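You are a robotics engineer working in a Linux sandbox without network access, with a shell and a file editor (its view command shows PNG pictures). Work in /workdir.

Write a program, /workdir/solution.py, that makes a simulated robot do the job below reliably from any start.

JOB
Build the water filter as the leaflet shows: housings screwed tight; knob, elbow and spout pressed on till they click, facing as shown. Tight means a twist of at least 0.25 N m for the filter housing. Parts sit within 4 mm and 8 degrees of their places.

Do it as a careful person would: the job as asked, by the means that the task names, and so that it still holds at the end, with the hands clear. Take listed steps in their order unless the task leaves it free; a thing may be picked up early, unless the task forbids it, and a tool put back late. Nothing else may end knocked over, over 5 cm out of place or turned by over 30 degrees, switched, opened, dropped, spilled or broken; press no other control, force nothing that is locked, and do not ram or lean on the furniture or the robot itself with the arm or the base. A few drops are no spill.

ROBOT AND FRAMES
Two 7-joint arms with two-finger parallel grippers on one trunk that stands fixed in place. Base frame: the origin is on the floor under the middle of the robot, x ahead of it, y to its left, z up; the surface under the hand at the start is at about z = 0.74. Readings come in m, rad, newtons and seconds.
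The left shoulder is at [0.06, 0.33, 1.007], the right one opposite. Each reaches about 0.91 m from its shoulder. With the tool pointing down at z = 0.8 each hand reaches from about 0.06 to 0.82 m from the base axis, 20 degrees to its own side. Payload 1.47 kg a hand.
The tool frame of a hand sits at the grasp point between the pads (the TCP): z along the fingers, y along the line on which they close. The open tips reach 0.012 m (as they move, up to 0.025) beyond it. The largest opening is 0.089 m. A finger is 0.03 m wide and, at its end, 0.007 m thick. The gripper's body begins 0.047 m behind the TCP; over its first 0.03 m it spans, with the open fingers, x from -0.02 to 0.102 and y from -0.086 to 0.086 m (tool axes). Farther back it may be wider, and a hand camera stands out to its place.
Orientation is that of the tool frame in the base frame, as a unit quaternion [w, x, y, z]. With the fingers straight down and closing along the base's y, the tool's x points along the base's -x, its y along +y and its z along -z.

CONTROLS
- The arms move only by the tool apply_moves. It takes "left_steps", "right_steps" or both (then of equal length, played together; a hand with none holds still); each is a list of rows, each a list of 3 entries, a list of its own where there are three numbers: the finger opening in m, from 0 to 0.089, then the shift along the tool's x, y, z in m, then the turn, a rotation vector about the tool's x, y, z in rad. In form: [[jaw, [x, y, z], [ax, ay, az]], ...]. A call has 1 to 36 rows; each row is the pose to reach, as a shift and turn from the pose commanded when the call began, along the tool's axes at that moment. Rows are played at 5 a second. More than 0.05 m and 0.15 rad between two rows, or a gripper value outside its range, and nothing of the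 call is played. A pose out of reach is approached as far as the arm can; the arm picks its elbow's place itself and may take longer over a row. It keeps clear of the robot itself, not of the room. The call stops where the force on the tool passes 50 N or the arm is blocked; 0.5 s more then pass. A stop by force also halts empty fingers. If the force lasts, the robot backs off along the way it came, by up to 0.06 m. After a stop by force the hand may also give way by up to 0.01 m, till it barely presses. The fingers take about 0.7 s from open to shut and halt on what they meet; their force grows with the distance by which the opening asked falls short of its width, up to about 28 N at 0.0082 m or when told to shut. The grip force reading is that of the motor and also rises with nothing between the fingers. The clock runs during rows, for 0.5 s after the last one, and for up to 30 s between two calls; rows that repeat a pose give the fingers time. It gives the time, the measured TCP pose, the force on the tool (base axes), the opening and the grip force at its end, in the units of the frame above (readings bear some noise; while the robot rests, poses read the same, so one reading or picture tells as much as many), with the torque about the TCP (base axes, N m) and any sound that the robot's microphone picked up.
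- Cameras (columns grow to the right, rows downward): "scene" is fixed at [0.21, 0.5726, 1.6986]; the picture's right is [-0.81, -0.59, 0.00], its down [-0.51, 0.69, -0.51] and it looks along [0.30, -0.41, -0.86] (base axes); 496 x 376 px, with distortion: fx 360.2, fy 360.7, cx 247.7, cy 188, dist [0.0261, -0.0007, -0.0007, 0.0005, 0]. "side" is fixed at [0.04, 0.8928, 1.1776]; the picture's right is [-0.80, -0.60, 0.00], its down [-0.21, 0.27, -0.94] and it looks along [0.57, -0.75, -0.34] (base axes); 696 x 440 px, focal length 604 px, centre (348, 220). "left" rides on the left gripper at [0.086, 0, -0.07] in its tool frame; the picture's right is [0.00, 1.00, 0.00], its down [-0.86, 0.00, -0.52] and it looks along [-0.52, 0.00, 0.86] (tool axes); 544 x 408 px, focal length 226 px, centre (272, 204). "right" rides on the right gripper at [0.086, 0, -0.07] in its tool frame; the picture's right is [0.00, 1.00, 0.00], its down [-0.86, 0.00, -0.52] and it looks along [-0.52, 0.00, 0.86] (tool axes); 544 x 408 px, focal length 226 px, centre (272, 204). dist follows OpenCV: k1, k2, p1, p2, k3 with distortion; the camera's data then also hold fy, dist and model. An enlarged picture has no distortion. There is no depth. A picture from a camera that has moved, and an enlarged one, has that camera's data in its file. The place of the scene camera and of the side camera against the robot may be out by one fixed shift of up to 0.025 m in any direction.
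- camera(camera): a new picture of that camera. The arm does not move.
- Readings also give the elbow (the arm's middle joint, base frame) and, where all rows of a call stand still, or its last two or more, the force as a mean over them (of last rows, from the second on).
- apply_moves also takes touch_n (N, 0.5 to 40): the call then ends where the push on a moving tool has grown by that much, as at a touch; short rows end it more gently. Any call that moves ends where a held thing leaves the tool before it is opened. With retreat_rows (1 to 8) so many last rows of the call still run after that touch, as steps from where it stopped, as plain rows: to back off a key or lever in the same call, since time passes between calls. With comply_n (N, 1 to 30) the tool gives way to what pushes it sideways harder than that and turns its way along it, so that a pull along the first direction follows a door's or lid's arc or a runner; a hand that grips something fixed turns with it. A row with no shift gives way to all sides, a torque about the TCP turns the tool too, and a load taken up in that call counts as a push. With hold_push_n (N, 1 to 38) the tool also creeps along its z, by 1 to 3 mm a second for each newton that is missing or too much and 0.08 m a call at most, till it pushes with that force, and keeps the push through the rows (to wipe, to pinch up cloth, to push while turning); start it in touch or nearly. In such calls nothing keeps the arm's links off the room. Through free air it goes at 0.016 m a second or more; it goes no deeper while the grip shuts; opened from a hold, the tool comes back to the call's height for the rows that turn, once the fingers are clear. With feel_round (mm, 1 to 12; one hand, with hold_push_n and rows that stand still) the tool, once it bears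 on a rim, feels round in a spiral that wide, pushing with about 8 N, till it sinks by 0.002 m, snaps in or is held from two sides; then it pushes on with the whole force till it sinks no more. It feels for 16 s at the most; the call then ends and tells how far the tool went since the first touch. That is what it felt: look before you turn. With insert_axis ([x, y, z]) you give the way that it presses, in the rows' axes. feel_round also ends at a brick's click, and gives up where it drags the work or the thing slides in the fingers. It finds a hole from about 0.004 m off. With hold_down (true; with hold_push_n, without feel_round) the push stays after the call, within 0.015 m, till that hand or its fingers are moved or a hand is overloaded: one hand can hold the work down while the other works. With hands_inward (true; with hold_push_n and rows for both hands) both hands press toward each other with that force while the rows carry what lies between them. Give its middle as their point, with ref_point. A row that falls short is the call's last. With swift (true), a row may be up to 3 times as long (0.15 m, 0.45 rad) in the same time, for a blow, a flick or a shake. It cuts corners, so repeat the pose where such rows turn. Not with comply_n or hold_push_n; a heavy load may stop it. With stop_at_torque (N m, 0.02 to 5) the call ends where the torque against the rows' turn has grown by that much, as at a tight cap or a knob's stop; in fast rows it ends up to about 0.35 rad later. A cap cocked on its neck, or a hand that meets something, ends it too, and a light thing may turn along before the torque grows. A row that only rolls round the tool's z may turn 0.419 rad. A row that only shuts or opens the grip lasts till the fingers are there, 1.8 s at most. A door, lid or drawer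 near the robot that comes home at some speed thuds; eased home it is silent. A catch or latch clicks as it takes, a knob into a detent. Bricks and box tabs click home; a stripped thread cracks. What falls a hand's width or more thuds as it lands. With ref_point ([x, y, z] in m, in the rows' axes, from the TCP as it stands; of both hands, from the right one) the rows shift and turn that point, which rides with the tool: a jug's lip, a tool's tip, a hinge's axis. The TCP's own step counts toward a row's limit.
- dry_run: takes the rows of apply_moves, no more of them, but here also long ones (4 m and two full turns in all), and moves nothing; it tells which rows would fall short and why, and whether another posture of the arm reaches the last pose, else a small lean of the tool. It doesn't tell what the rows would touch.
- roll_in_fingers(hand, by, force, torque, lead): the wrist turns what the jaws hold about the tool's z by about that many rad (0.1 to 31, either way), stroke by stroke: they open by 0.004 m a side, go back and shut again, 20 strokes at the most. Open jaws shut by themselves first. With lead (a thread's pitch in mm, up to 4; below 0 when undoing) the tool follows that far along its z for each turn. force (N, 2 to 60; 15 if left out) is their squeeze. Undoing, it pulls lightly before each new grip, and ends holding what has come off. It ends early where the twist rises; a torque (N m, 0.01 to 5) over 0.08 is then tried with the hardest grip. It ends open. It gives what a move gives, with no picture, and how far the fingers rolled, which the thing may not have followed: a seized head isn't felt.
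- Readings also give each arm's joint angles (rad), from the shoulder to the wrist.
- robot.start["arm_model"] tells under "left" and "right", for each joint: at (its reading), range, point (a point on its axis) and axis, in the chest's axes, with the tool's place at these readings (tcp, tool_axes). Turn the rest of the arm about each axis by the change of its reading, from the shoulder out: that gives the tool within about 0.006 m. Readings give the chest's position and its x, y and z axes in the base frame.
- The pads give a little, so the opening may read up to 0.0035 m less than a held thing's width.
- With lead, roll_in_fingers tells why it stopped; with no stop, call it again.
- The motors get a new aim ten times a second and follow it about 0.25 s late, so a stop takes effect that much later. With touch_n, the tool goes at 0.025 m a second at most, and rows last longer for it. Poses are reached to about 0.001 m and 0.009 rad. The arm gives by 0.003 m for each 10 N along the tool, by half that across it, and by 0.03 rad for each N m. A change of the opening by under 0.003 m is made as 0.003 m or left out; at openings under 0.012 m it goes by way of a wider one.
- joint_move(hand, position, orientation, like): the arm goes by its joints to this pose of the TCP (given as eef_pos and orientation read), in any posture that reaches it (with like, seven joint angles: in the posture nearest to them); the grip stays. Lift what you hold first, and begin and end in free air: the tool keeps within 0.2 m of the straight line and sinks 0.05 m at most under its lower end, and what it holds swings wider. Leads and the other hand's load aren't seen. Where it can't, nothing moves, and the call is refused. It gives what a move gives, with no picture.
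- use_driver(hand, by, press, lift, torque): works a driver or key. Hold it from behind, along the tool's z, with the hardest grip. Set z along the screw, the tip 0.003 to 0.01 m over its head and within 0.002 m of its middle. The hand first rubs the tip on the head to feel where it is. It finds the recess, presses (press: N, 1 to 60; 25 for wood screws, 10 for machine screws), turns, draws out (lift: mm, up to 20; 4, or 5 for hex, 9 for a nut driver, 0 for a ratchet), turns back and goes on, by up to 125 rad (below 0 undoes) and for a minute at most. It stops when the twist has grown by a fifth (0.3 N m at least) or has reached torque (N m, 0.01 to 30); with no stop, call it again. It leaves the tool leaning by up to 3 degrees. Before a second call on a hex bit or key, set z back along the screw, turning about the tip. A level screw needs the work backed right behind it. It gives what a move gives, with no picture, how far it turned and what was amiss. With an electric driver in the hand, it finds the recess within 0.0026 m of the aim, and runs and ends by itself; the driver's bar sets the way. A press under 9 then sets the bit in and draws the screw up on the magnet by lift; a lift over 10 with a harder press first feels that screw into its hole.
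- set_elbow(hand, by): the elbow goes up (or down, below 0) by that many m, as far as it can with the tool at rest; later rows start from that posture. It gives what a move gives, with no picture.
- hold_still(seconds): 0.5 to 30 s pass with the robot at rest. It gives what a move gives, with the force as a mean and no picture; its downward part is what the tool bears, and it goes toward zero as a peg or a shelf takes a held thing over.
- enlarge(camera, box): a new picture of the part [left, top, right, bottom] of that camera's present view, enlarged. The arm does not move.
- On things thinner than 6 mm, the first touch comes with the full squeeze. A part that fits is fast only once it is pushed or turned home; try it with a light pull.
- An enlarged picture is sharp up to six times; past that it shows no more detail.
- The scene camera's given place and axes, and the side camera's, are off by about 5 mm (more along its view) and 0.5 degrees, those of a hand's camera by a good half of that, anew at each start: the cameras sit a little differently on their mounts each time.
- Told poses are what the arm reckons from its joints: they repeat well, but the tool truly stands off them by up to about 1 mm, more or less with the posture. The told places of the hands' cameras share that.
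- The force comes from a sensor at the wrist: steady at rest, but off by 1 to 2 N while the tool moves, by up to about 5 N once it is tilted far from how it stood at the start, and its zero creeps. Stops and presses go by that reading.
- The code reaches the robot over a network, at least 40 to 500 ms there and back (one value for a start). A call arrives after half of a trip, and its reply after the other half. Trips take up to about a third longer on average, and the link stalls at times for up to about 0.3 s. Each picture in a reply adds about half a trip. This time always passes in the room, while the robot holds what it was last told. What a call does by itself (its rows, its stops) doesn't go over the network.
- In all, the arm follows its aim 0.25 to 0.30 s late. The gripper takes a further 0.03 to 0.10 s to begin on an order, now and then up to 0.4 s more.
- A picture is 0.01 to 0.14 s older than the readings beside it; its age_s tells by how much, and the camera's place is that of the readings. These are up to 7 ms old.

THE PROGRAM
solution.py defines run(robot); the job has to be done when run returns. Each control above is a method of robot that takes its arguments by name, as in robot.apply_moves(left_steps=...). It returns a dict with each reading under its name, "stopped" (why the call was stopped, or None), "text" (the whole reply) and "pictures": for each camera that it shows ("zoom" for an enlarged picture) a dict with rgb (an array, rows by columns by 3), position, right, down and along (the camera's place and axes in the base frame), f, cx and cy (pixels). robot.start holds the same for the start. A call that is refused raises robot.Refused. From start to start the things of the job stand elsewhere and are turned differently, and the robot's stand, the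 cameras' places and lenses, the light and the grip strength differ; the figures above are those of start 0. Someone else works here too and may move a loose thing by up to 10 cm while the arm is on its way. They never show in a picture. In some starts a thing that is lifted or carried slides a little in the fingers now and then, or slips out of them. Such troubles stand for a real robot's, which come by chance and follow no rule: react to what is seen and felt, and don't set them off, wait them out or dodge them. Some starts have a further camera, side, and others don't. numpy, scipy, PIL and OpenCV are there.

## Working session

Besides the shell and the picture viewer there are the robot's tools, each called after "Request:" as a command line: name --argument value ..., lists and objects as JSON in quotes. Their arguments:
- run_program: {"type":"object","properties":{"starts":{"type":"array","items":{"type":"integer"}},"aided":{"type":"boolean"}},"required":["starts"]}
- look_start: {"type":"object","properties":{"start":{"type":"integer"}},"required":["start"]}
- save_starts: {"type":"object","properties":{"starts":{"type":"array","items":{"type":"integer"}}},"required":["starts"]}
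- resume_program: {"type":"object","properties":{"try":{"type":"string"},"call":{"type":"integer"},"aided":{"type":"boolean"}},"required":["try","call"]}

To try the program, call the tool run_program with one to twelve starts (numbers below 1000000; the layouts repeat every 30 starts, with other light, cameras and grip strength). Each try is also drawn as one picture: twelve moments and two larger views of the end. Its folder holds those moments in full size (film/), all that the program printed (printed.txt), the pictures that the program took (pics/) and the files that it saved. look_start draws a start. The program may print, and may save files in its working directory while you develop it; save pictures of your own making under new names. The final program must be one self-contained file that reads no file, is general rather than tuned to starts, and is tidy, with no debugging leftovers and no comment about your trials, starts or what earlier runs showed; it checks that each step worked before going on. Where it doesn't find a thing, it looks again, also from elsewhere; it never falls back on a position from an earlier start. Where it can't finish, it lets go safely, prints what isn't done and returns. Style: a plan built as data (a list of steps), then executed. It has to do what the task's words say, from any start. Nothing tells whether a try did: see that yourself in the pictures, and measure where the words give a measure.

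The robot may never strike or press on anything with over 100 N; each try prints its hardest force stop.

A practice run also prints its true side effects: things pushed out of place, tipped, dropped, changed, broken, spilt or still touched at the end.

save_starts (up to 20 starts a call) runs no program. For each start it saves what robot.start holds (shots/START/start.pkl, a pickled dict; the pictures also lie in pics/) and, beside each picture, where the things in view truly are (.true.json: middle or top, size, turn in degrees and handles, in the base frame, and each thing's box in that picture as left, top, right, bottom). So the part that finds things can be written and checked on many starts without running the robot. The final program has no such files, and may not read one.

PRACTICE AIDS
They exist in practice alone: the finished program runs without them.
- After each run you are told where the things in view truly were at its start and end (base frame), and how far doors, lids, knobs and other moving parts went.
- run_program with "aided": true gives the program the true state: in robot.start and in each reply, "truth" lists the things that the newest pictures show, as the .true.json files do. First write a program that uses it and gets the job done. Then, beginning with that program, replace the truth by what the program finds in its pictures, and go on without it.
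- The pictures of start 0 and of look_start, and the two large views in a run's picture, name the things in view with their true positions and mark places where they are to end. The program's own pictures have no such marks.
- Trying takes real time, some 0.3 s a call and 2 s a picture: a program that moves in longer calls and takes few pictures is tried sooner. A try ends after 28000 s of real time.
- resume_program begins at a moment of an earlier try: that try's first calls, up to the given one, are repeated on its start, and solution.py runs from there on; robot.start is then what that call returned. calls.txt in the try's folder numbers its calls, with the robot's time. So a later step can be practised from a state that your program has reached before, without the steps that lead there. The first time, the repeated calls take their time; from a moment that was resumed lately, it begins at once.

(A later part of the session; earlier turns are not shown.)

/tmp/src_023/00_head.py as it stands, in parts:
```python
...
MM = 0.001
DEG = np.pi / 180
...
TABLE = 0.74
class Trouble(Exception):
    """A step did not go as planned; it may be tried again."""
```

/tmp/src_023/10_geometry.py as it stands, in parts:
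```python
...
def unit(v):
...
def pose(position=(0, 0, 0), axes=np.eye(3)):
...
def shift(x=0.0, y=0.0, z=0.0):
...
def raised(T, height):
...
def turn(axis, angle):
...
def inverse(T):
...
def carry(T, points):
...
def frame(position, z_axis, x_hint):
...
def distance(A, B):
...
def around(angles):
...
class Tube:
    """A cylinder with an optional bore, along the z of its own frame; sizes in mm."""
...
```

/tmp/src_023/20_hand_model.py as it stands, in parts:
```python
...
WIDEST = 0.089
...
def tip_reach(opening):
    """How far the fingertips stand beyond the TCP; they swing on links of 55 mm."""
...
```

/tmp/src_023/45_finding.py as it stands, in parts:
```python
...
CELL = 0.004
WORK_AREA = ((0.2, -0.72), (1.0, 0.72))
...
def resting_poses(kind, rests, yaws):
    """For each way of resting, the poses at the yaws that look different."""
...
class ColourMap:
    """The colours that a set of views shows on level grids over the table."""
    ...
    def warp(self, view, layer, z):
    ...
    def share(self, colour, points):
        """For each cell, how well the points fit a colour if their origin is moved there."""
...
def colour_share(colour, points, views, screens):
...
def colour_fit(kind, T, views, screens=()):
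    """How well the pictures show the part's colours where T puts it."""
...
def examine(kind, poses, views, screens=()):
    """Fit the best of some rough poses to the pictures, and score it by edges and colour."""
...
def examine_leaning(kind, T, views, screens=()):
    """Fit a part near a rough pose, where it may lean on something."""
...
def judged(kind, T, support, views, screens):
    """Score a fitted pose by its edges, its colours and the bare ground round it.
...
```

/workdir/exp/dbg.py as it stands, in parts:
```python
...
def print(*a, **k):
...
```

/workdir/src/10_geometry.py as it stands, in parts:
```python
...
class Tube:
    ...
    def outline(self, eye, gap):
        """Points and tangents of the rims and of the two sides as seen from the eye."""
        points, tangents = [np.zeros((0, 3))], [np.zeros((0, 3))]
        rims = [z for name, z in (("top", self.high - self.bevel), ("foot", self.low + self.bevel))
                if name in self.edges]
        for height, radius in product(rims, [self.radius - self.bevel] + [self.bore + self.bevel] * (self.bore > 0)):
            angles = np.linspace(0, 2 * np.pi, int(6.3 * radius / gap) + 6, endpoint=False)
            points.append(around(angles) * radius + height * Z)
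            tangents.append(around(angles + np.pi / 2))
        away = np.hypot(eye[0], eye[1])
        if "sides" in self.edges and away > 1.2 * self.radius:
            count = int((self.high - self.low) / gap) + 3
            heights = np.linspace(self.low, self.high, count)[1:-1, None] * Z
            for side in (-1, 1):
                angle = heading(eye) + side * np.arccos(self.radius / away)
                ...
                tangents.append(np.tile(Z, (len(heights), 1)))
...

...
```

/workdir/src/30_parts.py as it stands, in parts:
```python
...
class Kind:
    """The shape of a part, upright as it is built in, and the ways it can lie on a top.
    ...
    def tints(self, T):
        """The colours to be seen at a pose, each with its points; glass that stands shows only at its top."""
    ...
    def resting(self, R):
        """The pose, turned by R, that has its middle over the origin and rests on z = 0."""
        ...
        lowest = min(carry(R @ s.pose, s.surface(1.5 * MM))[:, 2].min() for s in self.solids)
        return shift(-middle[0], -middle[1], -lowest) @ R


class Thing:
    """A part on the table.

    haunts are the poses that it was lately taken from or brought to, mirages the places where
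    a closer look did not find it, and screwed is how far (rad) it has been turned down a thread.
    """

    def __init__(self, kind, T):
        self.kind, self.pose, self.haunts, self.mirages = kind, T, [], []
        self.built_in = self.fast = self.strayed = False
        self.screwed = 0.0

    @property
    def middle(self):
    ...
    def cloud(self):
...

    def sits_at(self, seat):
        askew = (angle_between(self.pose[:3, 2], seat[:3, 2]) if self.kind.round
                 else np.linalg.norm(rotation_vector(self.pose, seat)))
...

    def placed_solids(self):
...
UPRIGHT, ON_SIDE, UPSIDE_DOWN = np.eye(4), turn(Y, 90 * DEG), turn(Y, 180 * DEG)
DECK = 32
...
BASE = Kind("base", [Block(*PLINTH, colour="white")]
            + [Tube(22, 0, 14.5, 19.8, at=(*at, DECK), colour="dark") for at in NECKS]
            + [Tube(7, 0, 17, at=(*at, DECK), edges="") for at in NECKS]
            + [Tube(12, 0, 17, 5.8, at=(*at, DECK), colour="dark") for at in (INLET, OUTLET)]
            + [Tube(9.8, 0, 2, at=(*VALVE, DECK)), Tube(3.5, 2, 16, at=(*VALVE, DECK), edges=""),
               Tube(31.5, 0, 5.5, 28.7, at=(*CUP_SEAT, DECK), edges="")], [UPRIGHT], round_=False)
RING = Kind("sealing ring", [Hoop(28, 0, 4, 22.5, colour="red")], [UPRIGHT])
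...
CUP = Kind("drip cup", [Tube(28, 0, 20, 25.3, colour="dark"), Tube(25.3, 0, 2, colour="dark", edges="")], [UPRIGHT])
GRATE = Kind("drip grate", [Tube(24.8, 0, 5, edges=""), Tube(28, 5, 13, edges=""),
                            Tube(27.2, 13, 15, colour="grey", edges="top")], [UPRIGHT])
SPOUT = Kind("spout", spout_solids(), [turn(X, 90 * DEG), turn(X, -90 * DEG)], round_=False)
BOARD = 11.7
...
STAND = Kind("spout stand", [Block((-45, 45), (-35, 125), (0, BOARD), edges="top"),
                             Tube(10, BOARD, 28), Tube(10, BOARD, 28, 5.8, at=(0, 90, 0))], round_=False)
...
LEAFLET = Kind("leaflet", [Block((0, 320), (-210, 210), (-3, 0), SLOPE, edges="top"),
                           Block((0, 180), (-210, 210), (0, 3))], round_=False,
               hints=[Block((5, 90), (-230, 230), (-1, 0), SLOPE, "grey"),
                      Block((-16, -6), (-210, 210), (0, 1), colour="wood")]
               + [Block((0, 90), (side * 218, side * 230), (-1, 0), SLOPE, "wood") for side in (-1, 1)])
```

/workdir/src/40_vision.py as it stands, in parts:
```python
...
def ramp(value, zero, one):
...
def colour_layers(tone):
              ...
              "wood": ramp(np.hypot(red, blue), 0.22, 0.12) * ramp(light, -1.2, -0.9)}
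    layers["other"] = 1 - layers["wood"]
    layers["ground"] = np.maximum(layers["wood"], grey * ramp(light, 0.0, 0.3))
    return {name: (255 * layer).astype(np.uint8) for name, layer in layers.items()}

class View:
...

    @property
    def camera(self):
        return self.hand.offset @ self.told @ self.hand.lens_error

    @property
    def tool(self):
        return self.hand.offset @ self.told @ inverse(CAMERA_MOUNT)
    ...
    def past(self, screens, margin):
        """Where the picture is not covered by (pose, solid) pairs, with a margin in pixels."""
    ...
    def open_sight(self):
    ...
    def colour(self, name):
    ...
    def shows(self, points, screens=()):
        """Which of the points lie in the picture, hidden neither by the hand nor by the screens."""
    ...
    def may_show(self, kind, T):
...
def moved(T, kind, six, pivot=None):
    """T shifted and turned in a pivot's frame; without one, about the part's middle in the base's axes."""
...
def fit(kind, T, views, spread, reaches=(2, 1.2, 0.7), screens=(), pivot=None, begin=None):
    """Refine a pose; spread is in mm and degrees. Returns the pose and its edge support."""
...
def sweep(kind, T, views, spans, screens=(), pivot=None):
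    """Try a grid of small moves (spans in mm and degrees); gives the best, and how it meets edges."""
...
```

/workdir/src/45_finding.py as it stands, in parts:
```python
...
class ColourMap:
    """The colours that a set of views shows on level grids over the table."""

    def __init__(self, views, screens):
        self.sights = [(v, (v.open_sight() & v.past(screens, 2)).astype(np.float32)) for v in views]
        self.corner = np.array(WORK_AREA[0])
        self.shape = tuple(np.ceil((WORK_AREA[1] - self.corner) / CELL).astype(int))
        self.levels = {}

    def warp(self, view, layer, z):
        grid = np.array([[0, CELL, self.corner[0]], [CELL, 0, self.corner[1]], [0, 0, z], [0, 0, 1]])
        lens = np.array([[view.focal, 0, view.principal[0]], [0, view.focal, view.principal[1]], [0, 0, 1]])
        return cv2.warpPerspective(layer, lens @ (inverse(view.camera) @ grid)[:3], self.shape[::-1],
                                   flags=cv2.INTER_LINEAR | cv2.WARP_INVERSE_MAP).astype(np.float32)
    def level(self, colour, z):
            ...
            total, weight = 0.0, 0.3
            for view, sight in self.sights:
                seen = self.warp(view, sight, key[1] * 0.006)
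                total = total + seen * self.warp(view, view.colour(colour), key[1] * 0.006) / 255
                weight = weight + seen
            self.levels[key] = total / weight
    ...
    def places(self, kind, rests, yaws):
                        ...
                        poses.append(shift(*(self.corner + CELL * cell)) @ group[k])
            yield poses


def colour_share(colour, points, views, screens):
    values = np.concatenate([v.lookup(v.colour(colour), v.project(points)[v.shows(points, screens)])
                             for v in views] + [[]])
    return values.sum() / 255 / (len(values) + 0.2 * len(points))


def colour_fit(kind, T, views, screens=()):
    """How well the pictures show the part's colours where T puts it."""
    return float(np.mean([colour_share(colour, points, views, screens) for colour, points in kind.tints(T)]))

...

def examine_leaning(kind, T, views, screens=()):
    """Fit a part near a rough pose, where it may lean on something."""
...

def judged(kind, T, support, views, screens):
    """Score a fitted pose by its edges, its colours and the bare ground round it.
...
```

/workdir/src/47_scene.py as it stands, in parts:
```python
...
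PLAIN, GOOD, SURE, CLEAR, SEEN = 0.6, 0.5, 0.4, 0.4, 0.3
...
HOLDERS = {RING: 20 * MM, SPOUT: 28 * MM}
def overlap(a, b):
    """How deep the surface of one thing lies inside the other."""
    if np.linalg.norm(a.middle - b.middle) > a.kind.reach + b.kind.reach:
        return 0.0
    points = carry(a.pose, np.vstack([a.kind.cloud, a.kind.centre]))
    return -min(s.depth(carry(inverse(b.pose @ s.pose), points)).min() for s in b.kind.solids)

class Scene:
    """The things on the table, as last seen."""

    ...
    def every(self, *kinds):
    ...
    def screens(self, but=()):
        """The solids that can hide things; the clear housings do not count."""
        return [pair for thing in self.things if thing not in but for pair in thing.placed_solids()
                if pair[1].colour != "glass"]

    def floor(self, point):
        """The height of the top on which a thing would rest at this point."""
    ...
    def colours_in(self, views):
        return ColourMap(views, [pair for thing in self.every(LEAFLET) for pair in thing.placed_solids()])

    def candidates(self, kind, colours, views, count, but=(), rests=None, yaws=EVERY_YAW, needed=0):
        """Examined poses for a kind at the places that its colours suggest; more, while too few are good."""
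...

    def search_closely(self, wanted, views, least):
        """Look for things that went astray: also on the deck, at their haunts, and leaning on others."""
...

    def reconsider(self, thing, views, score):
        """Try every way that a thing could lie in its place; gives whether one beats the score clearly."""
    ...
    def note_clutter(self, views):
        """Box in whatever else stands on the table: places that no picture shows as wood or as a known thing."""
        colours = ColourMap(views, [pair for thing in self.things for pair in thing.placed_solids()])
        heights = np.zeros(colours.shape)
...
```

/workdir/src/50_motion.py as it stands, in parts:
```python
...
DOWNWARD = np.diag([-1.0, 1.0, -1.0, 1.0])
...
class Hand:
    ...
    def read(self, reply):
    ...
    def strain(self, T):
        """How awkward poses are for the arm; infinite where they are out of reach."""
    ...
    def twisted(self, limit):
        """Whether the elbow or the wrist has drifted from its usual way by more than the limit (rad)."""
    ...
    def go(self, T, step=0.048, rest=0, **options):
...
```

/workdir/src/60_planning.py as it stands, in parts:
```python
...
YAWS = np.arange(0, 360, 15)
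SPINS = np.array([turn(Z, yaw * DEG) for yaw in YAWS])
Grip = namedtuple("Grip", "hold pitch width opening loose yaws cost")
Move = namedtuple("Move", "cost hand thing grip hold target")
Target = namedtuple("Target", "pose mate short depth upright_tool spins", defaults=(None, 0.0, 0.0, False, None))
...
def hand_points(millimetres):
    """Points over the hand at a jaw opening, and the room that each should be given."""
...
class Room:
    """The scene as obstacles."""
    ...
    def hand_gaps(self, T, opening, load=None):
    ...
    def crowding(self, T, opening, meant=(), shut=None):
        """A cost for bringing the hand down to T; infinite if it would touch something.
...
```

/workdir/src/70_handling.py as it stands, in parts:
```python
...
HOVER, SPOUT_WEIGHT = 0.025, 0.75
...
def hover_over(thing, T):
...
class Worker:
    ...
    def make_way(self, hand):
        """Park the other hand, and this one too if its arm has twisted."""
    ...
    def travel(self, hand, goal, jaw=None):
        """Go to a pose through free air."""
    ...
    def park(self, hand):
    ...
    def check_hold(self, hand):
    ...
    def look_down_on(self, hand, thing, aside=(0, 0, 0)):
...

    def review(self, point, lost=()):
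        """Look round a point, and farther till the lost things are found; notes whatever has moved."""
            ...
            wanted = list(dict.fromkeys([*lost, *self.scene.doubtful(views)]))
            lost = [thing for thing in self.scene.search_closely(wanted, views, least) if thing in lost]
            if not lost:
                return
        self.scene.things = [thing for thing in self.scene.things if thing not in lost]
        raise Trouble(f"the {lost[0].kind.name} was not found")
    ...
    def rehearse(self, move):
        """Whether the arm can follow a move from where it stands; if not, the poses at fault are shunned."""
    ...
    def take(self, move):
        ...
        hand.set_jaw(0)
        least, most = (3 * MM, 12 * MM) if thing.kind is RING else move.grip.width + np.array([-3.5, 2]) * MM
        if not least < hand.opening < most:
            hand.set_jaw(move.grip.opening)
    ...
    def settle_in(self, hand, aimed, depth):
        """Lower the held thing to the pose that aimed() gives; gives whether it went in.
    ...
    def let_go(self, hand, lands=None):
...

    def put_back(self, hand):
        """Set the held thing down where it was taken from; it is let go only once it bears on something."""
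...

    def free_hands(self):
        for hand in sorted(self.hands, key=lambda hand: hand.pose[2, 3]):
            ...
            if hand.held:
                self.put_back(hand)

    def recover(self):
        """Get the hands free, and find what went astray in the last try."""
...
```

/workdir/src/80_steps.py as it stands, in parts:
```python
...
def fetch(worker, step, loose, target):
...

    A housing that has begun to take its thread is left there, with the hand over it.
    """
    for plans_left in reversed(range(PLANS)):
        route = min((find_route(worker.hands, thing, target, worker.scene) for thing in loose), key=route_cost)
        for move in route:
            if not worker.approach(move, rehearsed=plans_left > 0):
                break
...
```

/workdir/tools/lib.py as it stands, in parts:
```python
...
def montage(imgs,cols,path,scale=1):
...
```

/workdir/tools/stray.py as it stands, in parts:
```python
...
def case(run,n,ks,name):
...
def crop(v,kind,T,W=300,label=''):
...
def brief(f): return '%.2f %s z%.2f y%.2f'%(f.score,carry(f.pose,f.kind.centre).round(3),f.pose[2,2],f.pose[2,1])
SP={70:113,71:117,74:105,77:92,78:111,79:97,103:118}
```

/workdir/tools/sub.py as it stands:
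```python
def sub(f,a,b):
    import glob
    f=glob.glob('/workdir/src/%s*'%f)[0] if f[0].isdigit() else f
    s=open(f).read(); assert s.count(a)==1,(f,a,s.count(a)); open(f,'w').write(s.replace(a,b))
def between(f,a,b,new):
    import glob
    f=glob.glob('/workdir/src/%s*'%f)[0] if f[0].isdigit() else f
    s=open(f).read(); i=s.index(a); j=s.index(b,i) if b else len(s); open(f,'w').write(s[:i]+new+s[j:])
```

View /tmp/m.png

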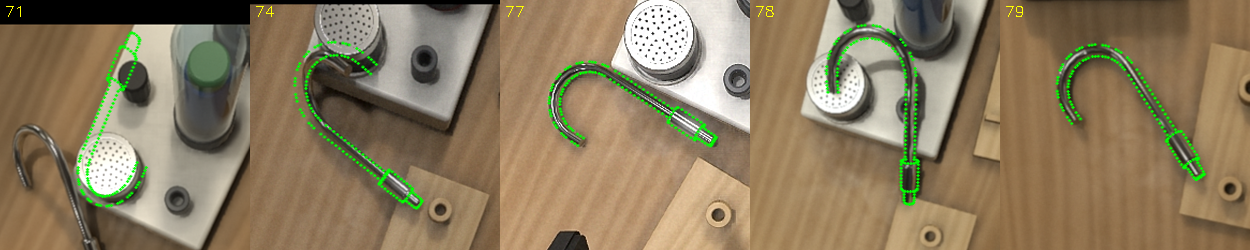

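```bash
cd /workdir; python3 - <<'E'
exec(open('tools/sub.py').read())
# model: undersides, tipped poses, how far off a rest
sub('10','''        rims = [z for name, z in (("top", self.high - self.bevel), ("foot", self.low + self.bevel))
                if name in self.edges]
''','''        rims = ([self.high - self.bevel] * ("top" in self.edges)
                + [self.low + self.bevel] * ("foot" in self.edges or "underside" in self.edges and eye[2] < self.low))
''')
sub('30','''        return shift(-middle[0], -middle[1], -lowest) @ R

''','''        return shift(-middle[0], -middle[1], -lowest) @ R

    def off_rest(self, T):
        """The angle between poses and the nearest way of resting on a top."""
        ups = np.array([rest[2, :3] for rest in self.rests])
        if self.round:
            return np.abs(np.arccos(np.clip(T[..., 2, 2:3], -1, 1)) - np.arccos(ups[:, 2])).min(-1)
        return np.arccos(np.clip(T[..., 2, :3] @ ups.T, -1, 1)).min(-1)

    def tipped(self):
        """Poses in which a part may lean on others, or lie the wrong way up."""
        pitches, rolls = (range(0, 181, 20), [0]) if self.round else ((70, 90, 110), range(0, 360, 20))
        rests = [self.resting(turn(Y, pitch * DEG) @ turn(Z, roll * DEG)) for pitch, roll in product(pitches, rolls)]
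        return [raised(T, TABLE + height * MM) for T in rests for height in (0, BOARD, DECK)]

''')
sub('30','''GRATE = Kind("drip grate", [Tube(24.8, 0, 5, edges=""), Tube(28, 5, 13, edges=""),
                            Tube(27.2, 13, 15, colour="grey", edges="top")], [UPRIGHT])''','''GRATE = Kind("drip grate", [Tube(24.8, 0, 5, edges="underside"), Tube(28, 5, 13, edges="underside"),
                            Tube(27.2, 13, 15, colour="steel", edges="top")], [UPRIGHT])''')
sub('40','''    layers["other"] = 1 - layers["wood"]
''','''    layers["other"] = 1 - layers["wood"]
    layers["steel"] = np.maximum(grey * ramp(light, -1.1, -0.7), layers["busy"])
''')
sub('45','''    """The colours that a set of views shows on level grids over the table."""

    def __init__(self, views, screens):
        self.sights = [(v, (v.open_sight() & v.past(screens, 2)).astype(np.float32)) for v in views]
        self.corner = np.array(WORK_AREA[0])
        self.shape = tuple(np.ceil((WORK_AREA[1] - self.corner) / CELL).astype(int))
''','''    """The colours that a set of views shows on level grids over the table.

    What is seen on the known solids counts for less, and for least on the round ones.
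    """

    def __init__(self, views, screens, known=(), area=WORK_AREA):
        tubes = [pair for pair in known if isinstance(pair[1], Tube)]
        self.sights = [(v, (v.open_sight() & v.past(screens, 2)).astype(np.float32),
                        0.4 + 0.3 * v.past(known, 2) + 0.3 * v.past(tubes, 2)) for v in views]
        self.corner = np.array(area[0])
        self.shape = tuple(np.ceil((area[1] - self.corner) / CELL).astype(int))
''')
sub('45','''            for view, sight in self.sights:
                seen = self.warp(view, sight, key[1] * 0.006)
                total = total + seen * self.warp(view, view.colour(colour), key[1] * 0.006) / 255
''','''            for view, sight, worth in self.sights:
                seen = self.warp(view, sight, key[1] * 0.006)
                total = total + seen * self.warp(view, worth * view.colour(colour), key[1] * 0.006) / 255
''')
sub('45','''            yield poses

''','''            yield poses

    def best_fits(self, kind, rests):
        """Each of the rests, at each of many yaws, moved to where its colours fit best; the best first."""
        fits = []
        for T in sum(resting_poses(kind, rests, np.arange(0, 2 * np.pi, 0.009 / kind.reach)), []):
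            match = np.mean([self.share(colour, points) for colour, points in kind.tints(T)], axis=0)
            cell = np.array(np.unravel_index(match.argmax(), match.shape))
            fits.append((match.max(), shift(*(self.corner + CELL * cell)) @ T))
        return [T for _, T in sorted(fits, key=lambda one: -one[0])]

''')
between('45','def examine_leaning','def judged','''def examine_leaning(kind, T, views, screens):
    """Fit a part near a rough pose, where it may lean on something."""
    views = [v for v in views if v.may_show(kind, T)]
    T = moved(T, kind, sweep(kind, T, views, (6, 6, 0, 0, 0, 0.25 / kind.reach), screens)[0])
    T, support = fit(kind, T, views, (8, 8, 10, 15, 15, 0 if kind.round else 15), (5, 4, 3, 2, 1.2, 0.7), screens,
                     T @ pose(kind.centre))
    return judged(kind, T, 0.85 * support, views, screens)


''')
between('47','    def search_closely','    def reconsider','''    def leaning_candidates(self, thing, views, but):
        """Examined poses round a thing's last place, in which it leans on others or lies the wrong way up."""
        others, finds, tried = [other for other in self.things if other not in but], [], []
        colours = ColourMap(views, solids_of(self.every(LEAFLET)), solids_of(others),
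                            thing.middle[:2] + [[-0.25], [0.25]])
        for T in colours.best_fits(thing.kind, thing.kind.tipped())[:600]:
            here = Thing(thing.kind, T)
            novel = all(np.abs(here.cloud - cloud).max() > max(6 * MM, here.kind.reach / 7) for cloud in tried)
            if len(tried) < 30 and novel and all(overlap(here, other) < 8 * MM for other in others):
                tried.append(here.cloud)
                finds.append(examine_leaning(thing.kind, T, views, self.screens(but)))
        return finds

    def weigh(self, find, wanted, views):
        """Lower the score of a find that lies inside another thing, at a mirage, or where it can hardly be.

        The spout stands up only in or near a bush, and the empty cup has the grate's outline but not its holes.
        """
        here = Thing(find.kind, find.pose)

        def near(points, span):
            return sum(np.linalg.norm(point[:2] - here.middle[:2]) < span for point in points)

        trust = all(overlap(here, other) < 5 * MM for other in self.things if other not in wanted)
        trust *= 0.85 ** near([point for thing in wanted if thing.kind is find.kind for point in thing.mirages], 0.01)
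        if find.kind is SPOUT and find.pose[2, 2] > 0.9:
            trust *= bool(near([thing.middle for thing in self.every(STAND, BASE)], 0.17))
        if find.kind is GRATE and near([cup.middle for cup in self.every(CUP)], 0.025):
            trust *= ramp(colour_share("busy", GRATE.tints(find.pose)[0][1], views, ()), -0.25, 0.3)
        return find._replace(score=find.score * trust)

    def search_closely(self, wanted, views, least):
        """Look for things that went astray: also on the deck, at their haunts, and leaning on others."""
        colours, screens, finds = self.colours_in(views), self.screens(wanted), []
        for thing in wanted:
            kind, thing.strayed = thing.kind, True
            some = self.candidates(kind, colours, views, 5, wanted, needed=1)
            deck_high = [raised(T, TABLE + DECK * MM) for T in kind.rests]
            some += [find for find in self.candidates(kind, colours, views, 5, wanted, deck_high)
                     if self.floor(carry(find.pose, kind.centre)) > TABLE + 2 * BOARD * MM]
            if kind in HOLDERS:
                some += self.candidates(kind, colours, views, 3, wanted, [shift(z=TABLE + HOLDERS[kind])])
            some += [examine(kind, [T], views, screens) for T in (thing.pose, *thing.haunts)]
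            some += [examine_leaning(kind, raised(find.pose, 0.005), views, screens)
                     for find in sorted(some, key=lambda find: -find.score)[:4]]
            some = [self.weigh(find, wanted, views) for find in some]
            if max(find.score for find in some) < PLAIN or thing.leans:
                some += [self.weigh(find, wanted, views) for find in self.leaning_candidates(thing, views, wanted)]
            finds += some
        return self.claim(wanted, finds, least)

''')
sub('47','''class Scene:
''','''def solids_of(things):
    return [pair for thing in things for pair in thing.placed_solids()]


class Scene:
''')
sub('47','''        return [pair for thing in self.things if thing not in but for pair in thing.placed_solids()
                if pair[1].colour != "glass"]
''','''        return [pair for pair in solids_of(thing for thing in self.things if thing not in but)
                if pair[1].colour != "glass"]
''')
sub('47','ColourMap(views, [pair for thing in self.every(LEAFLET) for pair in thing.placed_solids()])','ColourMap(views, solids_of(self.every(LEAFLET)))')
sub('47','ColourMap(views, [pair for thing in self.things for pair in thing.placed_solids()])','ColourMap(views, solids_of(self.things))')
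sub('30','''    def sits_at(self, seat):
''','''    @property
    def leans(self):
        return self.pose[2, 2] < 0.99 and self.kind.off_rest(self.pose) > 8 * DEG

    def sits_at(self, seat):
''')
E
cat > /tmp/t2.py <<'E'
exec(open('/workdir/tools/stray.py').read())
ims=[]
_c=Scene.claim
def claim(self,wanted,finds,least=SURE):
    global F; F=sorted(finds,key=lambda f:-f.score); return _c(self,wanted,finds,least)
Scene.claim=claim
for n,k,name in [(n,k,'spout') for n,k in SP.items()]+[(75,35,'sealing ring'),(106,119,'drip grate')]:
    S,V,th,H=case('024',n,[k-2,k-1,k],name); t=time.time()
    if name=='sealing ring': th=max(S.every(RING),key=lambda t:t.middle[2])
    S.search_closely([th],V,SURE)
    far=[f for f in F if np.linalg.norm(carry(f.pose,f.kind.centre)-carry(F[0].pose,f.kind.centre))>0.03]
    print(n,'%.0fs'%(time.time()-t),[brief(f) for f in F[:2]+far[:1]])
    ims.append(crop(V[1],th.kind,F[0].pose,250,str(n)))
montage(ims,5,'/tmp/m.png')
E
python3 /tmp/t2.py
```

```text
70 29s ['0.41 [ 0.944 -0.558  0.749] z0.00 y1.00', '0.36 [ 0.829 -0.515  0.809] z-0.36 y-0.81', '0.36 [ 0.829 -0.515  0.809] z-0.36 y-0.81']
71 29s ['0.35 [ 0.482 -0.085  0.756] z0.33 y-0.83', '0.30 [ 0.535 -0.095  0.789] z-0.22 y0.27', '0.30 [ 0.535 -0.095  0.789] z-0.22 y0.27']
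74 28s ['0.41 [ 0.566 -0.051  0.784] z-0.32 y0.57', '0.29 [ 0.567 -0.065  0.789] z-0.38 y0.30', '0.28 [0.568 0.044 0.781] z0.00 y-1.00']
77 24s ['0.52 [ 0.519 -0.103  0.749] z0.00 y-1.00', '0.47 [ 0.517 -0.107  0.755] z-0.04 y-0.97', '0.30 [ 0.56  -0.079  0.795] z-0.40 y-0.02']
78 29s ['0.34 [ 0.573 -0.104  0.781] z0.00 y-1.00', '0.31 [ 0.573 -0.104  0.786] z-0.01 y-1.00', '0.18 [ 0.636 -0.192  0.78 ] z0.08 y0.02']
79 27s ['0.34 [ 0.586 -0.281  0.753] z-0.07 y-1.00', '0.27 [ 0.579 -0.277  0.772] z-0.36 y-0.92', '0.25 [ 0.862 -0.498  0.815] z0.28 y-0.93']
103 29s ['0.48 [0.644 0.014 0.785] z0.17 y-0.02', '0.47 [ 0.635 -0.22   0.836] z1.00 y-0.01', '0.47 [ 0.635 -0.22   0.836] z1.00 y-0.01']
75 8s ['0.70 [0.654 0.194 0.784] z0.91 y-0.13', '0.70 [0.654 0.194 0.784] z0.91 y0.13', '0.14 [0.656 0.191 0.82 ] z0.97 y-0.10']Traceback (most recent call last):
  File "/tmp/t2.py", line 10, in <module>
    S.search_closely([th],V,SURE)
    ~~~~~~~~~~~~~~~~^^^^^^^^^^^^^
  File "src", line 981, in search_closely
  File "src", line 908, in candidates
  File "src", line 772, in examine
  File "src", line 621, in sweep
  File "src", line 621, in <genexpr>
  File "src", line 540, in visible_edges
  File "src", line 132, in outline
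TypeError: can't multiply sequence by non-int of type 'numpy.bool'
```

View /tmp/m.png

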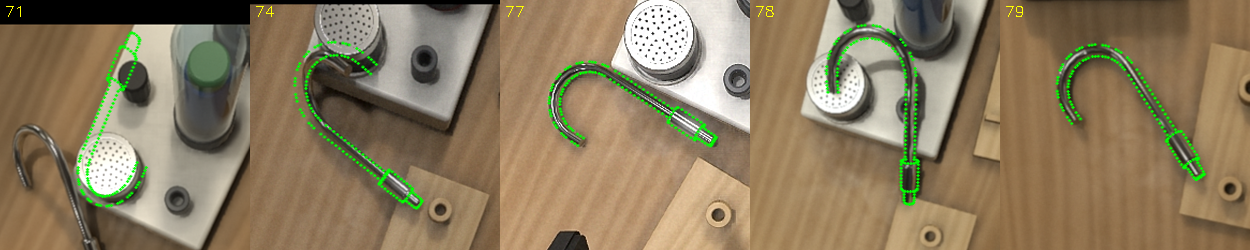

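```bash
cd /workdir; python3 - <<'E'
exec(open('tools/sub.py').read())
sub('10','''        rims = ([self.high - self.bevel] * ("top" in self.edges)
                + [self.low + self.bevel] * ("foot" in self.edges or "underside" in self.edges and eye[2] < self.low))
''','''        edges = self.edges.replace("underside", "foot") if eye[2] < self.low else self.edges
        rims = [z for name, z in (("top", self.high - self.bevel), ("foot", self.low + self.bevel)) if name in edges]
''')
E
cat > /tmp/t2.py <<'E'
exec(open('/workdir/tools/stray.py').read())
ims=[]
def flanks(T):
    pts=[]
    for s in SPOUT.solids[1:]:
        P=T@s.pose; side=unit(np.cross(P[:3,2],Z))
        for h in np.arange(s.low+0.005,s.high,0.012):
            pts+=[carry(P,(0,0,h))+k*side*(s.radius+0.008) for k in (-1,1)]
    return np.array(pts)
_c=Scene.claim
def claim(self,wanted,finds,least=SURE):
    global F; F=sorted(finds,key=lambda f:-f.score); return _c(self,wanted,finds,least)
Scene.claim=claim
out={}
for n,k,name in [(n,k,'spout') for n,k in SP.items()]:
    S,V,th,H=case('024',n,[k-2,k-1,k],name); t=time.time(); scr=S.screens([th])
    S.search_closely([th],V,SURE); G=F[:10]
    for f in F[:6]:
        for _ in range(2):
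            f=examine_leaning(SPOUT,f.pose,V,scr); G.append(S.weigh(f,[th],V))
    G.sort(key=lambda f:-f.score); seen=[]
    print(n)
    for f in G:
        c=carry(f.pose,SPOUT.centre)
        if all(np.linalg.norm(c-q)>0.03 for q in seen) and len(seen)<3:
            seen.append(c); print('   ',brief(f),'busy %.2f flank %.2f'%(colour_fit(SPOUT,f.pose,V,scr),colour_share('busy',flanks(f.pose),V,scr)),'shown %.2f'%np.mean([v.shows(carry(f.pose,SPOUT.cloud),scr).mean() for v in V]))
    ims.append(crop(V[1],th.kind,G[0].pose,250,str(n)))
S,V,th,H=case('024',106,[117,118,119],'drip grate'); S.search_closely([th],V,SURE); print([brief(f) for f in F[:4]]); ims.append(crop(V[2],th.kind,F[0].pose,250,'106'))
montage(ims,4,'/tmp/m.png')
E
python3 /tmp/t2.py
```

```text
70
    0.41 [ 0.944 -0.558  0.749] z0.00 y1.00 busy 0.56 flank 0.43 shown 0.19
    0.36 [ 0.829 -0.515  0.809] z-0.36 y-0.81 busy 0.73 flank 0.55 shown 0.38
    0.33 [ 0.832 -0.573  0.799] z0.37 y-0.83 busy 0.55 flank 0.46 shown 0.33
71
    0.35 [ 0.482 -0.085  0.756] z0.33 y-0.83 busy 0.80 flank 0.18 shown 1.00
    0.32 [ 0.532 -0.093  0.789] z-0.23 y0.27 busy 0.77 flank 0.24 shown 0.97
    0.25 [ 0.504 -0.056  0.804] z-0.37 y-0.28 busy 0.74 flank 0.25 shown 0.99
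74
    0.45 [ 0.566 -0.05   0.781] z-0.26 y0.57 busy 0.82 flank 0.21 shown 1.00
    0.28 [0.568 0.044 0.781] z0.00 y-1.00 busy 0.69 flank 0.29 shown 0.34
    0.27 [0.564 0.001 0.832] z1.00 y-0.00 busy 0.55 flank 0.56 shown 0.61
77
    0.52 [ 0.519 -0.103  0.749] z0.00 y-1.00 busy 0.91 flank 0.19 shown 0.94
78
    0.34 [ 0.573 -0.104  0.781] z0.00 y-1.00 busy 0.75 flank 0.40 shown 0.75
    0.20 [ 0.636 -0.192  0.78 ] z0.06 y0.02 busy 0.61 flank 0.32 shown 0.89
    0.18 [ 0.553 -0.055  0.781] z0.00 y1.00 busy 0.68 flank 0.31 shown 0.82
79
    0.49 [ 0.583 -0.278  0.749] z-0.06 y-1.00 busy 0.80 flank 0.08 shown 0.97
    0.25 [ 0.862 -0.498  0.815] z0.28 y-0.93 busy 0.53 flank 0.35 shown 0.31
    0.23 [ 0.877 -0.555  0.822] z-0.31 y-0.34 busy 0.58 flank 0.34 shown 0.25
103
    0.54 [ 0.634 -0.22   0.838] z1.00 y-0.02 busy 0.67 flank 0.15 shown 1.00
    0.52 [0.644 0.021 0.794] z-0.18 y0.02 busy 0.81 flank 0.10 shown 0.30
    0.44 [ 0.643 -0.004  0.836] z0.38 y0.02 busy 0.50 flank 0.12 shown 0.18
['0.42 [0.485 0.154 0.778] z-0.21 y0.00', '0.38 [0.479 0.15  0.799] z0.20 y0.00', '0.35 [0.506 0.161 0.798] z0.15 y0.00', '0.32 [0.49  0.149 0.799] z-0.21 y-0.00']
```

View /tmp/m.png

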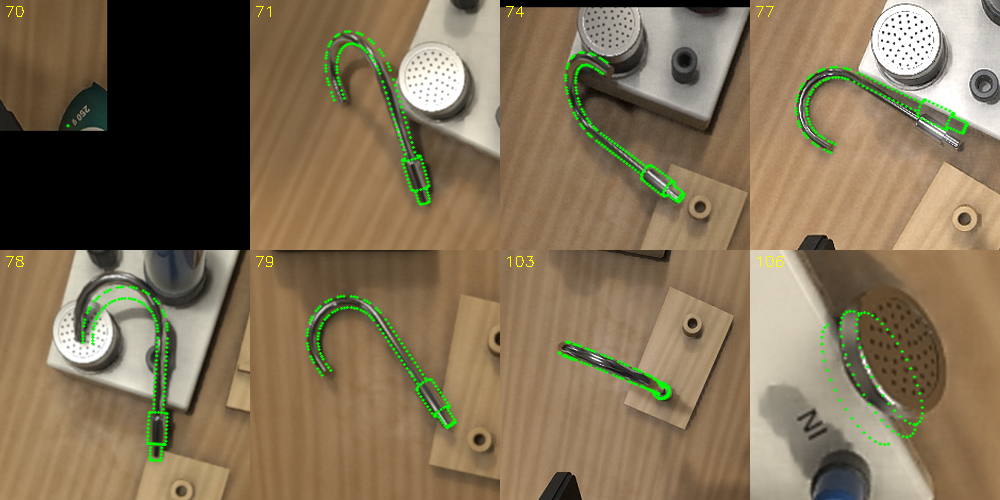

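```bash
cd /workdir; python3 - <<'E'
exec(open('tools/sub.py').read())
sub('30','''        """Poses in which a part may lean on others, or lie the wrong way up."""
        pitches, rolls = (range(0, 181, 20), [0]) if self.round else ((70, 90, 110), range(0, 360, 20))
''','''        """Poses in which a part may lean on others or, unless its two ends are alike, lie the wrong way up."""
        farthest = 180 if len(self.solids) > 1 else 90
        pitches, rolls = (range(0, farthest + 1, 18), [0]) if self.round else ((72, 90, 108), range(0, 360, 18))
''')
sub('47','''    """How deep the surface of one thing lies inside the other."""
    if np.linalg.norm(a.middle - b.middle) > a.kind.reach + b.kind.reach:
        return 0.0
''','''    """How deep the surface of one thing lies inside the other; below zero, how far apart they are."""
    if np.linalg.norm(a.middle - b.middle) > a.kind.reach + b.kind.reach + 0.01:
        return -np.inf
''')
between('47','    def weigh(','    def search_closely','''    def weigh(self, find, wanted, views):
        """Lower the score of a find that is mostly hidden, lies inside another thing, rests on nothing or is a mirage.

        The empty cup has the grate's outline, but not its holes.
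        """
        here, screens = Thing(find.kind, find.pose), self.screens(wanted)
        depth = max(overlap(here, other) for other in self.things if other not in wanted)
        flat = here.cloud[:, 2].min() < TABLE + 5 * MM and (not here.leans or here.pose[2, 2] < -0.99)
        mirages = sum(np.linalg.norm(point - here.middle) < 0.01
                      for thing in wanted if thing.kind is find.kind for point in thing.mirages)
        trust = (ramp(max(view.shows(here.cloud, screens).mean() for view in views), 0.2, 0.6) * (depth < 5 * MM)
                 * (1 if flat or depth > -6 * MM else 0.6) * 0.85 ** mirages)
        if find.kind is GRATE and any(distance(cup.pose, here.pose) < 0.03 for cup in self.every(CUP)):
            trust *= ramp(colour_share("busy", GRATE.tints(find.pose)[0][1], views, ()), -0.25, 0.3)
        return find._replace(score=find.score * trust)

''')
sub('47','''        return finds

    def weigh(''','''        best = sorted(finds, key=lambda find: -find.score)[:6]
        return finds + [examine_leaning(thing.kind, find.pose, views, self.screens(but)) for find in best]

    def weigh(''')
sub('45','(6, 6, 0, 0, 0, 0.25 / kind.reach)','(7, 7, 0, 0, 0, 0 if kind.reach < 0.04 else 5)')
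sub('60','Grip = namedtuple("Grip", "hold pitch width opening loose yaws cost")','Grip = namedtuple("Grip", "hold pitch width opening loose yaws cost rough", defaults=[False])')
s=open('src/60_planning.py').read()
s+='''

def waists(thing):
    """The round sections of a thing: frames that have z along their axes, each with its width between the pads."""
    for T, solid in thing.placed_solids():
        if isinstance(solid, Hoop):
            cord = frame((solid.radius - 5.25 * MM, 0, solid.high / 2), Y, X)
            yield from ((T @ spin @ cord, 10.5 * MM) for spin in SPINS)
        else:
            heights = np.linspace(solid.low, solid.high, int((solid.high - solid.low) / 0.02) + 3)[1:-1]
            yield from ((T @ solid.pose @ shift(z=height), 2 * solid.radius) for height in heights)


def pinches(thing):
    """Rough grips across any section of a thing as it lies, from above or aslant."""
    for (W, width), spin in product(waists(thing), SPINS):
        across = (W @ spin)[:3, 1]
        if abs(across[2]) < 0.55:
            upright = inverse(thing.pose) @ frame(W[:3, 3], across * across[2] - Z, np.cross(Z, across))
            cost = (across[2] / 0.25) ** 2 + 30 * np.linalg.norm(W[:3, 3] - thing.middle)
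            for lean, off, deep in product(LEANS, (0, -7, 7, -13, 13), (3, 7, 14)):
                hold = upright @ lean @ shift(off * MM, 0, deep * MM - tip_reach(width))
                yield from (Grip(hold, None, width, min(width + room * MM, WIDEST), width + 9 * MM, None,
                                 cost + 12 / deep + 0.15 * abs(off) + 30 / room, True) for room in (9, 22))


def way_out(hands, thing, scene):
    """A move that pinches a thing wherever the fingers fit and lays it on the free table, or None.

    The tool leans there so that the thing comes as near as it can to a way of resting.
    """
    choice, room = list(pinches(thing)), Room(scene)
    holds = np.array([grip.hold for grip in choice])
    tools, leaned = thing.pose @ holds, DOWNWARD @ LEANS[:, None]
    ends = ((thing.kind.off_rest(leaned @ np.linalg.inv(holds)) / (25 * DEG)) ** 2 + 8 * (1 + leaned[..., 2, 2]))
    costs = np.stack([hand.strain(tools) for hand in hands]) + ends.min(0) + 8 * (1 + tools[:, 2, 2])
    costs += [grip.cost for grip in choice]
    best = (np.inf, None, None)
    for g in np.argsort(costs.min(0)):
        if costs[:, g].min() >= min(best[0], 45):
            break
        if room.hand_gaps(tools[g], choice[g].width + 3 * MM).get(thing, 0) > -MM:
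            total = costs[:, g].min() + room.crowding(tools[g], choice[g].opening, (thing,), choice[g].width)
            best = min(best, (total, hands[costs[:, g].argmin()], g), key=lambda one: one[0])
    total, hand, g = best
    if hand is None:
        return None
    grip, lean, room = choice[g], leaned[ends[:, g].argmin(), 0], Room(scene, [thing])
    load = carry(lean @ inverse(grip.hold), thing.kind.cloud)
    lowest = min(load[:, 2].min(), carry(lean, hand_points(round(grip.loose / MM))[0])[:, 2].min() - 2 * MM)
    T = min((spot @ spin @ shift(*-load[:, :2].mean(0), -lowest) @ lean
             for spot in free_spots(scene, thing, 4) for spin in SPINS),
            key=lambda T: hand.strain(T) + room.crowding(raised(T, 0.012), grip.loose) + 4 * distance(T, thing.pose))
    return Move(total, hand, thing, grip, grip.hold, Target(T @ inverse(grip.hold)))
'''
open('src/60_planning.py','w').write(s)
sub('60','''SPINS = np.array([turn(Z, yaw * DEG) for yaw in YAWS])
''','''SPINS = np.array([turn(Z, yaw * DEG) for yaw in YAWS])
LEANS = np.array([turn(Y, lean * DEG) for lean in range(-60, 61, 20)])
''')
sub('70','''        least, most = (3 * MM, 12 * MM) if thing.kind is RING else move.grip.width + np.array([-3.5, 2]) * MM
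''','''        least, most = ((3 * MM, WIDEST) if move.grip.rough else (3 * MM, 12 * MM) if thing.kind is RING
                       else move.grip.width + np.array([-3.5, 2]) * MM)
''')
between('70','    def put_back','    def free_hands','''    def set_down(self, hand, place):
        """Set the held thing down; it is let go only once it bears on something, and then has to be looked at."""
        thing = hand.held
        depth = 16 * MM if not thing.kind.round and place[2, 2] > 0.99 else 0
        if hand.twisted(1.2):
            self.park(hand)
        self.travel(hand, raised(place @ inverse(hand.hold), 2 * HOVER))
        if not (depth and self.settle_in(hand, lambda: place, depth)
                or hand.go(raised(place @ inverse(hand.hold), -0.05), 0.002, touch_n=3)):
            raise Trouble(f"the {thing.kind.name} cannot be set down")
        self.check_hold(hand)
        self.let_go(hand)
        self.lost.append(thing)

    def lay_aside(self, move):
        """Take a thing out of an awkward place, lay it on the free table and see how it comes to rest."""
        hand, thing = move.hand, move.thing
        self.make_way(hand)
        if self.rehearse(move):
            thing.haunts = [thing.pose, move.target.pose]
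            self.travel(hand, hover_over(thing, thing.pose @ move.hold), move.grip.opening)
            self.take(move)
            self.set_down(hand, move.target.pose)
            self.recover()

''')
sub('70','self.put_back(hand)','self.set_down(hand, hand.held.haunts[0])')
sub('70','''            lost = [thing for thing in self.scene.search_closely(wanted, views, least) if thing in lost]
            if not lost:
                return
''','''            unseen = self.scene.search_closely(wanted, views, least)
            for thing in wanted:
                if thing.leans and thing not in unseen:
                    self.look_all_round(thing, views)
            lost = [thing for thing in lost if thing in unseen]
            if not lost:
                return
''')
sub('70','''    def review(self, point, lost=()):''','''    def look_all_round(self, thing, views):
        """Settle how a thing leans, with close pictures from three sides besides the views."""
        hand = min(self.hands, key=lambda hand: -hand.sign * thing.middle[1])
        sides = [self.look_down_on(hand, thing, 0.07 * aside) for aside in around(np.array([60, 180, 300]) * DEG)]
        self.scene.search_closely([thing], [view for view in views if view.may_show(thing.kind, thing.pose)][-3:]
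                                  + sides, SEEN)

    def review(self, point, lost=()):''')
sub('80','''    A housing that has begun to take its thread is left there, with the hand over it.
''','''    A part that leans on others, or has no route, is first laid aside. A housing that has begun
    to take its thread is left there, with the hand over it.
''')
sub('80','''        for move in route:
            if not worker.approach''','''        awkward = [move.thing for move in route[:1] if move.thing.leans] if route else loose
        rescue = next(filter(None, (way_out(worker.hands, thing, worker.scene) for thing in awkward)), None)
        if rescue:
            worker.lay_aside(rescue)
            continue
        for move in route:
            if not worker.approach''')
E
cat > /tmp/t2.py <<'E'
exec(open('/workdir/tools/stray.py').read())
ims=[]
_c=Scene.claim
def claim(self,wanted,finds,least=SURE):
    global F; F=sorted(finds,key=lambda f:-f.score); return _c(self,wanted,finds,least)
Scene.claim=claim
for n,k,name in [(n,k,'spout') for n,k in SP.items()]+[(75,35,'sealing ring'),(106,119,'drip grate')]:
    S,V,th,H=case('024',n,[k-2,k-1,k],name); t=time.time()
    S.search_closely([th],V,0.2)
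    far=[f for f in F if np.linalg.norm(carry(f.pose,f.kind.centre)-carry(F[0].pose,f.kind.centre))>0.03]
    print(n,'%.0fs'%(time.time()-t),[brief(f) for f in F[:1]+far[:1]]); t=time.time()
    m=way_out(H,th,S)
    if m:
        G=th.pose@m.hold; print('    %.0fs'%(time.time()-t),'leans',th.leans,m.hand.side,'c%.1f w%.0f o%.0f'%(m.cost,m.grip.width*1e3,m.grip.opening*1e3),G[:3,3].round(3),'z',G[:3,2].round(2),'->',m.target.pose[:3,3].round(3),'off %.0f'%(th.kind.off_rest(m.target.pose)/DEG))
    else: print('    none %.0fs'%(time.time()-t))
    ims.append(crop(V[1+(n==106)],th.kind,F[0].pose,240,str(n)))
montage(ims,5,'/tmp/m.png')
E
python3 /tmp/t2.py
```

```text
70 31s ['0.37 [ 0.944 -0.558  0.749] z0.00 y1.00', '0.29 [ 0.62  -0.357  0.832] z1.00 y-0.01']
    none 0s
71 31s ['0.48 [ 0.482 -0.085  0.754] z0.34 y-0.76', '0.32 [ 0.532 -0.093  0.789] z-0.23 y0.27']
    1s leans True right c6.2 w18 o40 [ 0.531 -0.107  0.768] z [ 0.08  0.06 -1.  ] -> [ 0.49  -0.227  0.78 ] off 30
74 32s ['0.46 [ 0.569 -0.051  0.777] z-0.11 y0.60', '0.27 [0.564 0.001 0.832] z1.00 y-0.00']
    1s leans True right c7.9 w9 o31 [ 0.582 -0.079  0.77 ] z [ 0.04  0.13 -0.99] -> [ 0.519 -0.1    0.757] off 45
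77 29s ['0.57 [ 0.517 -0.108  0.747] z-0.02 y-1.00', '0.32 [ 0.503 -0.063  0.779] z0.02 y-0.28']
    6s leans False right c6.9 w9 o31 [ 0.48  -0.141  0.767] z [ 0.    0.01 -1.  ] -> [ 0.337 -0.136  0.749] off 1
78 31s ['0.34 [ 0.573 -0.104  0.781] z0.00 y-1.00', '0.18 [ 0.553 -0.055  0.781] z0.00 y1.00']
    1s leans False right c4.1 w18 o40 [ 0.619 -0.147  0.791] z [ 0.  0. -1.] -> [ 0.459 -0.18   0.756] off 0
79 29s ['0.34 [ 0.586 -0.281  0.753] z-0.07 y-1.00', '0.20 [ 0.855 -0.46   0.786] z-0.36 y-0.76']
    1s leans False right c4.1 w9 o31 [ 0.616 -0.265  0.77 ] z [-0.02 -0.02 -1.  ] -> [ 0.385 -0.167  0.755] off 4
103 33s ['0.52 [0.644 0.02  0.791] z-0.13 y0.02', '0.48 [ 0.635 -0.22   0.836] z1.00 y-0.01']
    9s leans True left c13.8 w9 o31 [ 0.633 -0.059  0.813] z [ 0.41  0.09 -0.91] -> [0.309 0.156 0.749] off 55
75 7s ['0.70 [0.654 0.194 0.784] z0.92 y0.35', '0.09 [0.656 0.192 0.819] z0.97 y-0.15']
    20s leans True left c9.8 w10 o32 [0.634 0.183 0.814] z [ 0.1   0.05 -0.99] -> [0.431 0.09  0.754] off 30
106 9s ['0.40 [0.504 0.151 0.798] z0.21 y0.00', '0.28 [0.509 0.189 0.78 ] z1.00 y0.00']
    3s leans True left c8.9 w54 o76 [0.48  0.151 0.808] z [ 0.34 -0.   -0.94] -> [0.398 0.089 0.748] off 18
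```

View /tmp/m.png

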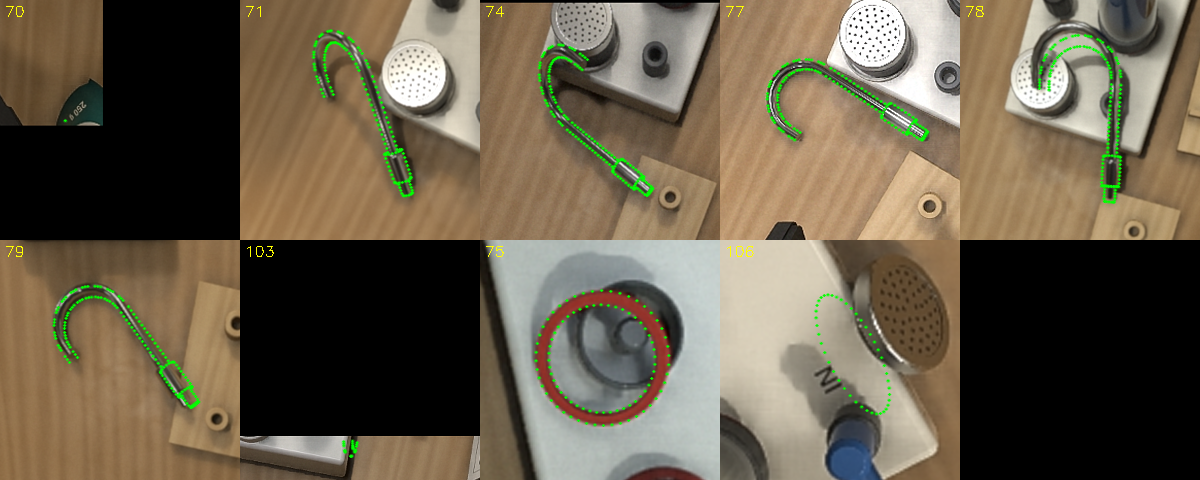

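```bash
cd /workdir; python3 - <<'E'
exec(open('tools/sub.py').read())
sub('47','''        trust = (ramp(max(view.shows(here.cloud, screens).mean() for view in views), 0.2, 0.6) * (depth < 5 * MM)
                 * (1 if flat or depth > -6 * MM else 0.6) * 0.85 ** mirages)
''','''        shown = np.mean(sorted(view.shows(here.cloud, screens).mean() for view in views)[-2:])
        trust = ramp(shown, 0.2, 0.65) * ramp(depth, 0.012, 0.005) * 0.85 ** mirages
        trust *= 1 if flat or depth > -6 * MM else 0.6
''')
sub('45','''    What is seen on the known solids counts for less, and for least on the round ones.
''','''    What is seen on the known solids counts for less, above all if they are round or it is plain and light.
''')
sub('45','''                        0.4 + 0.3 * v.past(known, 2) + 0.3 * v.past(tubes, 2)) for v in views]
''','''                        np.where(v.past(known, 2), 1, 0.4 + 0.3 * v.past(tubes, 2) - 0.0015 * v.colour("deck")))
                       for v in views]
''')
sub('40','''    layers["steel"] =''','''    layers["deck"] = grey * ramp(light, -0.6, -0.3) * (1 - layers["busy"])
    layers["steel"] =''')
E
cat >> /tmp/t2.py <<'E'
T=pose((0.476,0.15,0.764))@turn(Y,-55*DEG)@pose(-GRATE.centre)
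f=examine_leaning(GRATE,T,V,S.screens([th])); print('from truth',brief(f),colour_fit(GRATE,f.pose,V),S.weigh(f,[th],V).score)
ims.append(crop(V[2],GRATE,f.pose,240,'from truth')); montage(ims,5,'/tmp/m.png')
E
sed -i 's/m=way_out(H,th,S)/m=None/; s/    else: print(.    none.*//' /tmp/t2.py; python3 /tmp/t2.py
```

```text
70 29s ['0.29 [ 0.62  -0.357  0.832] z1.00 y-0.01', '0.20 [ 0.573 -0.191  0.781] z0.00 y1.00']
71 25s ['0.48 [ 0.482 -0.085  0.754] z0.34 y-0.76', '0.32 [ 0.532 -0.093  0.789] z-0.23 y0.27']
74 27s ['0.46 [ 0.569 -0.051  0.777] z-0.11 y0.60', '0.27 [0.564 0.001 0.832] z1.00 y-0.00']
77 25s ['0.57 [ 0.517 -0.108  0.747] z-0.02 y-1.00', '0.29 [ 0.503 -0.073  0.788] z-0.27 y-0.00']
78 27s ['0.34 [ 0.573 -0.104  0.781] z0.00 y-1.00', '0.25 [ 0.609 -0.075  0.769] z0.27 y-0.31']
79 25s ['0.51 [ 0.584 -0.28   0.749] z0.00 y-1.00', '0.22 [ 0.621 -0.216  0.749] z0.00 y-1.00']
103 27s ['0.48 [ 0.635 -0.22   0.836] z1.00 y-0.01', '0.30 [0.644 0.02  0.791] z-0.13 y0.02']
75 7s ['0.70 [0.654 0.194 0.784] z0.92 y0.35', '0.09 [0.656 0.192 0.819] z0.97 y-0.15']
106 8s ['0.35 [0.484 0.145 0.766] z0.25 y0.00', '0.30 [0.49  0.151 0.802] z0.06 y0.00']
from truth 0.47 [0.477 0.151 0.764] z0.55 y-0.01 0.4739583333333333 0.4674621697703865
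```

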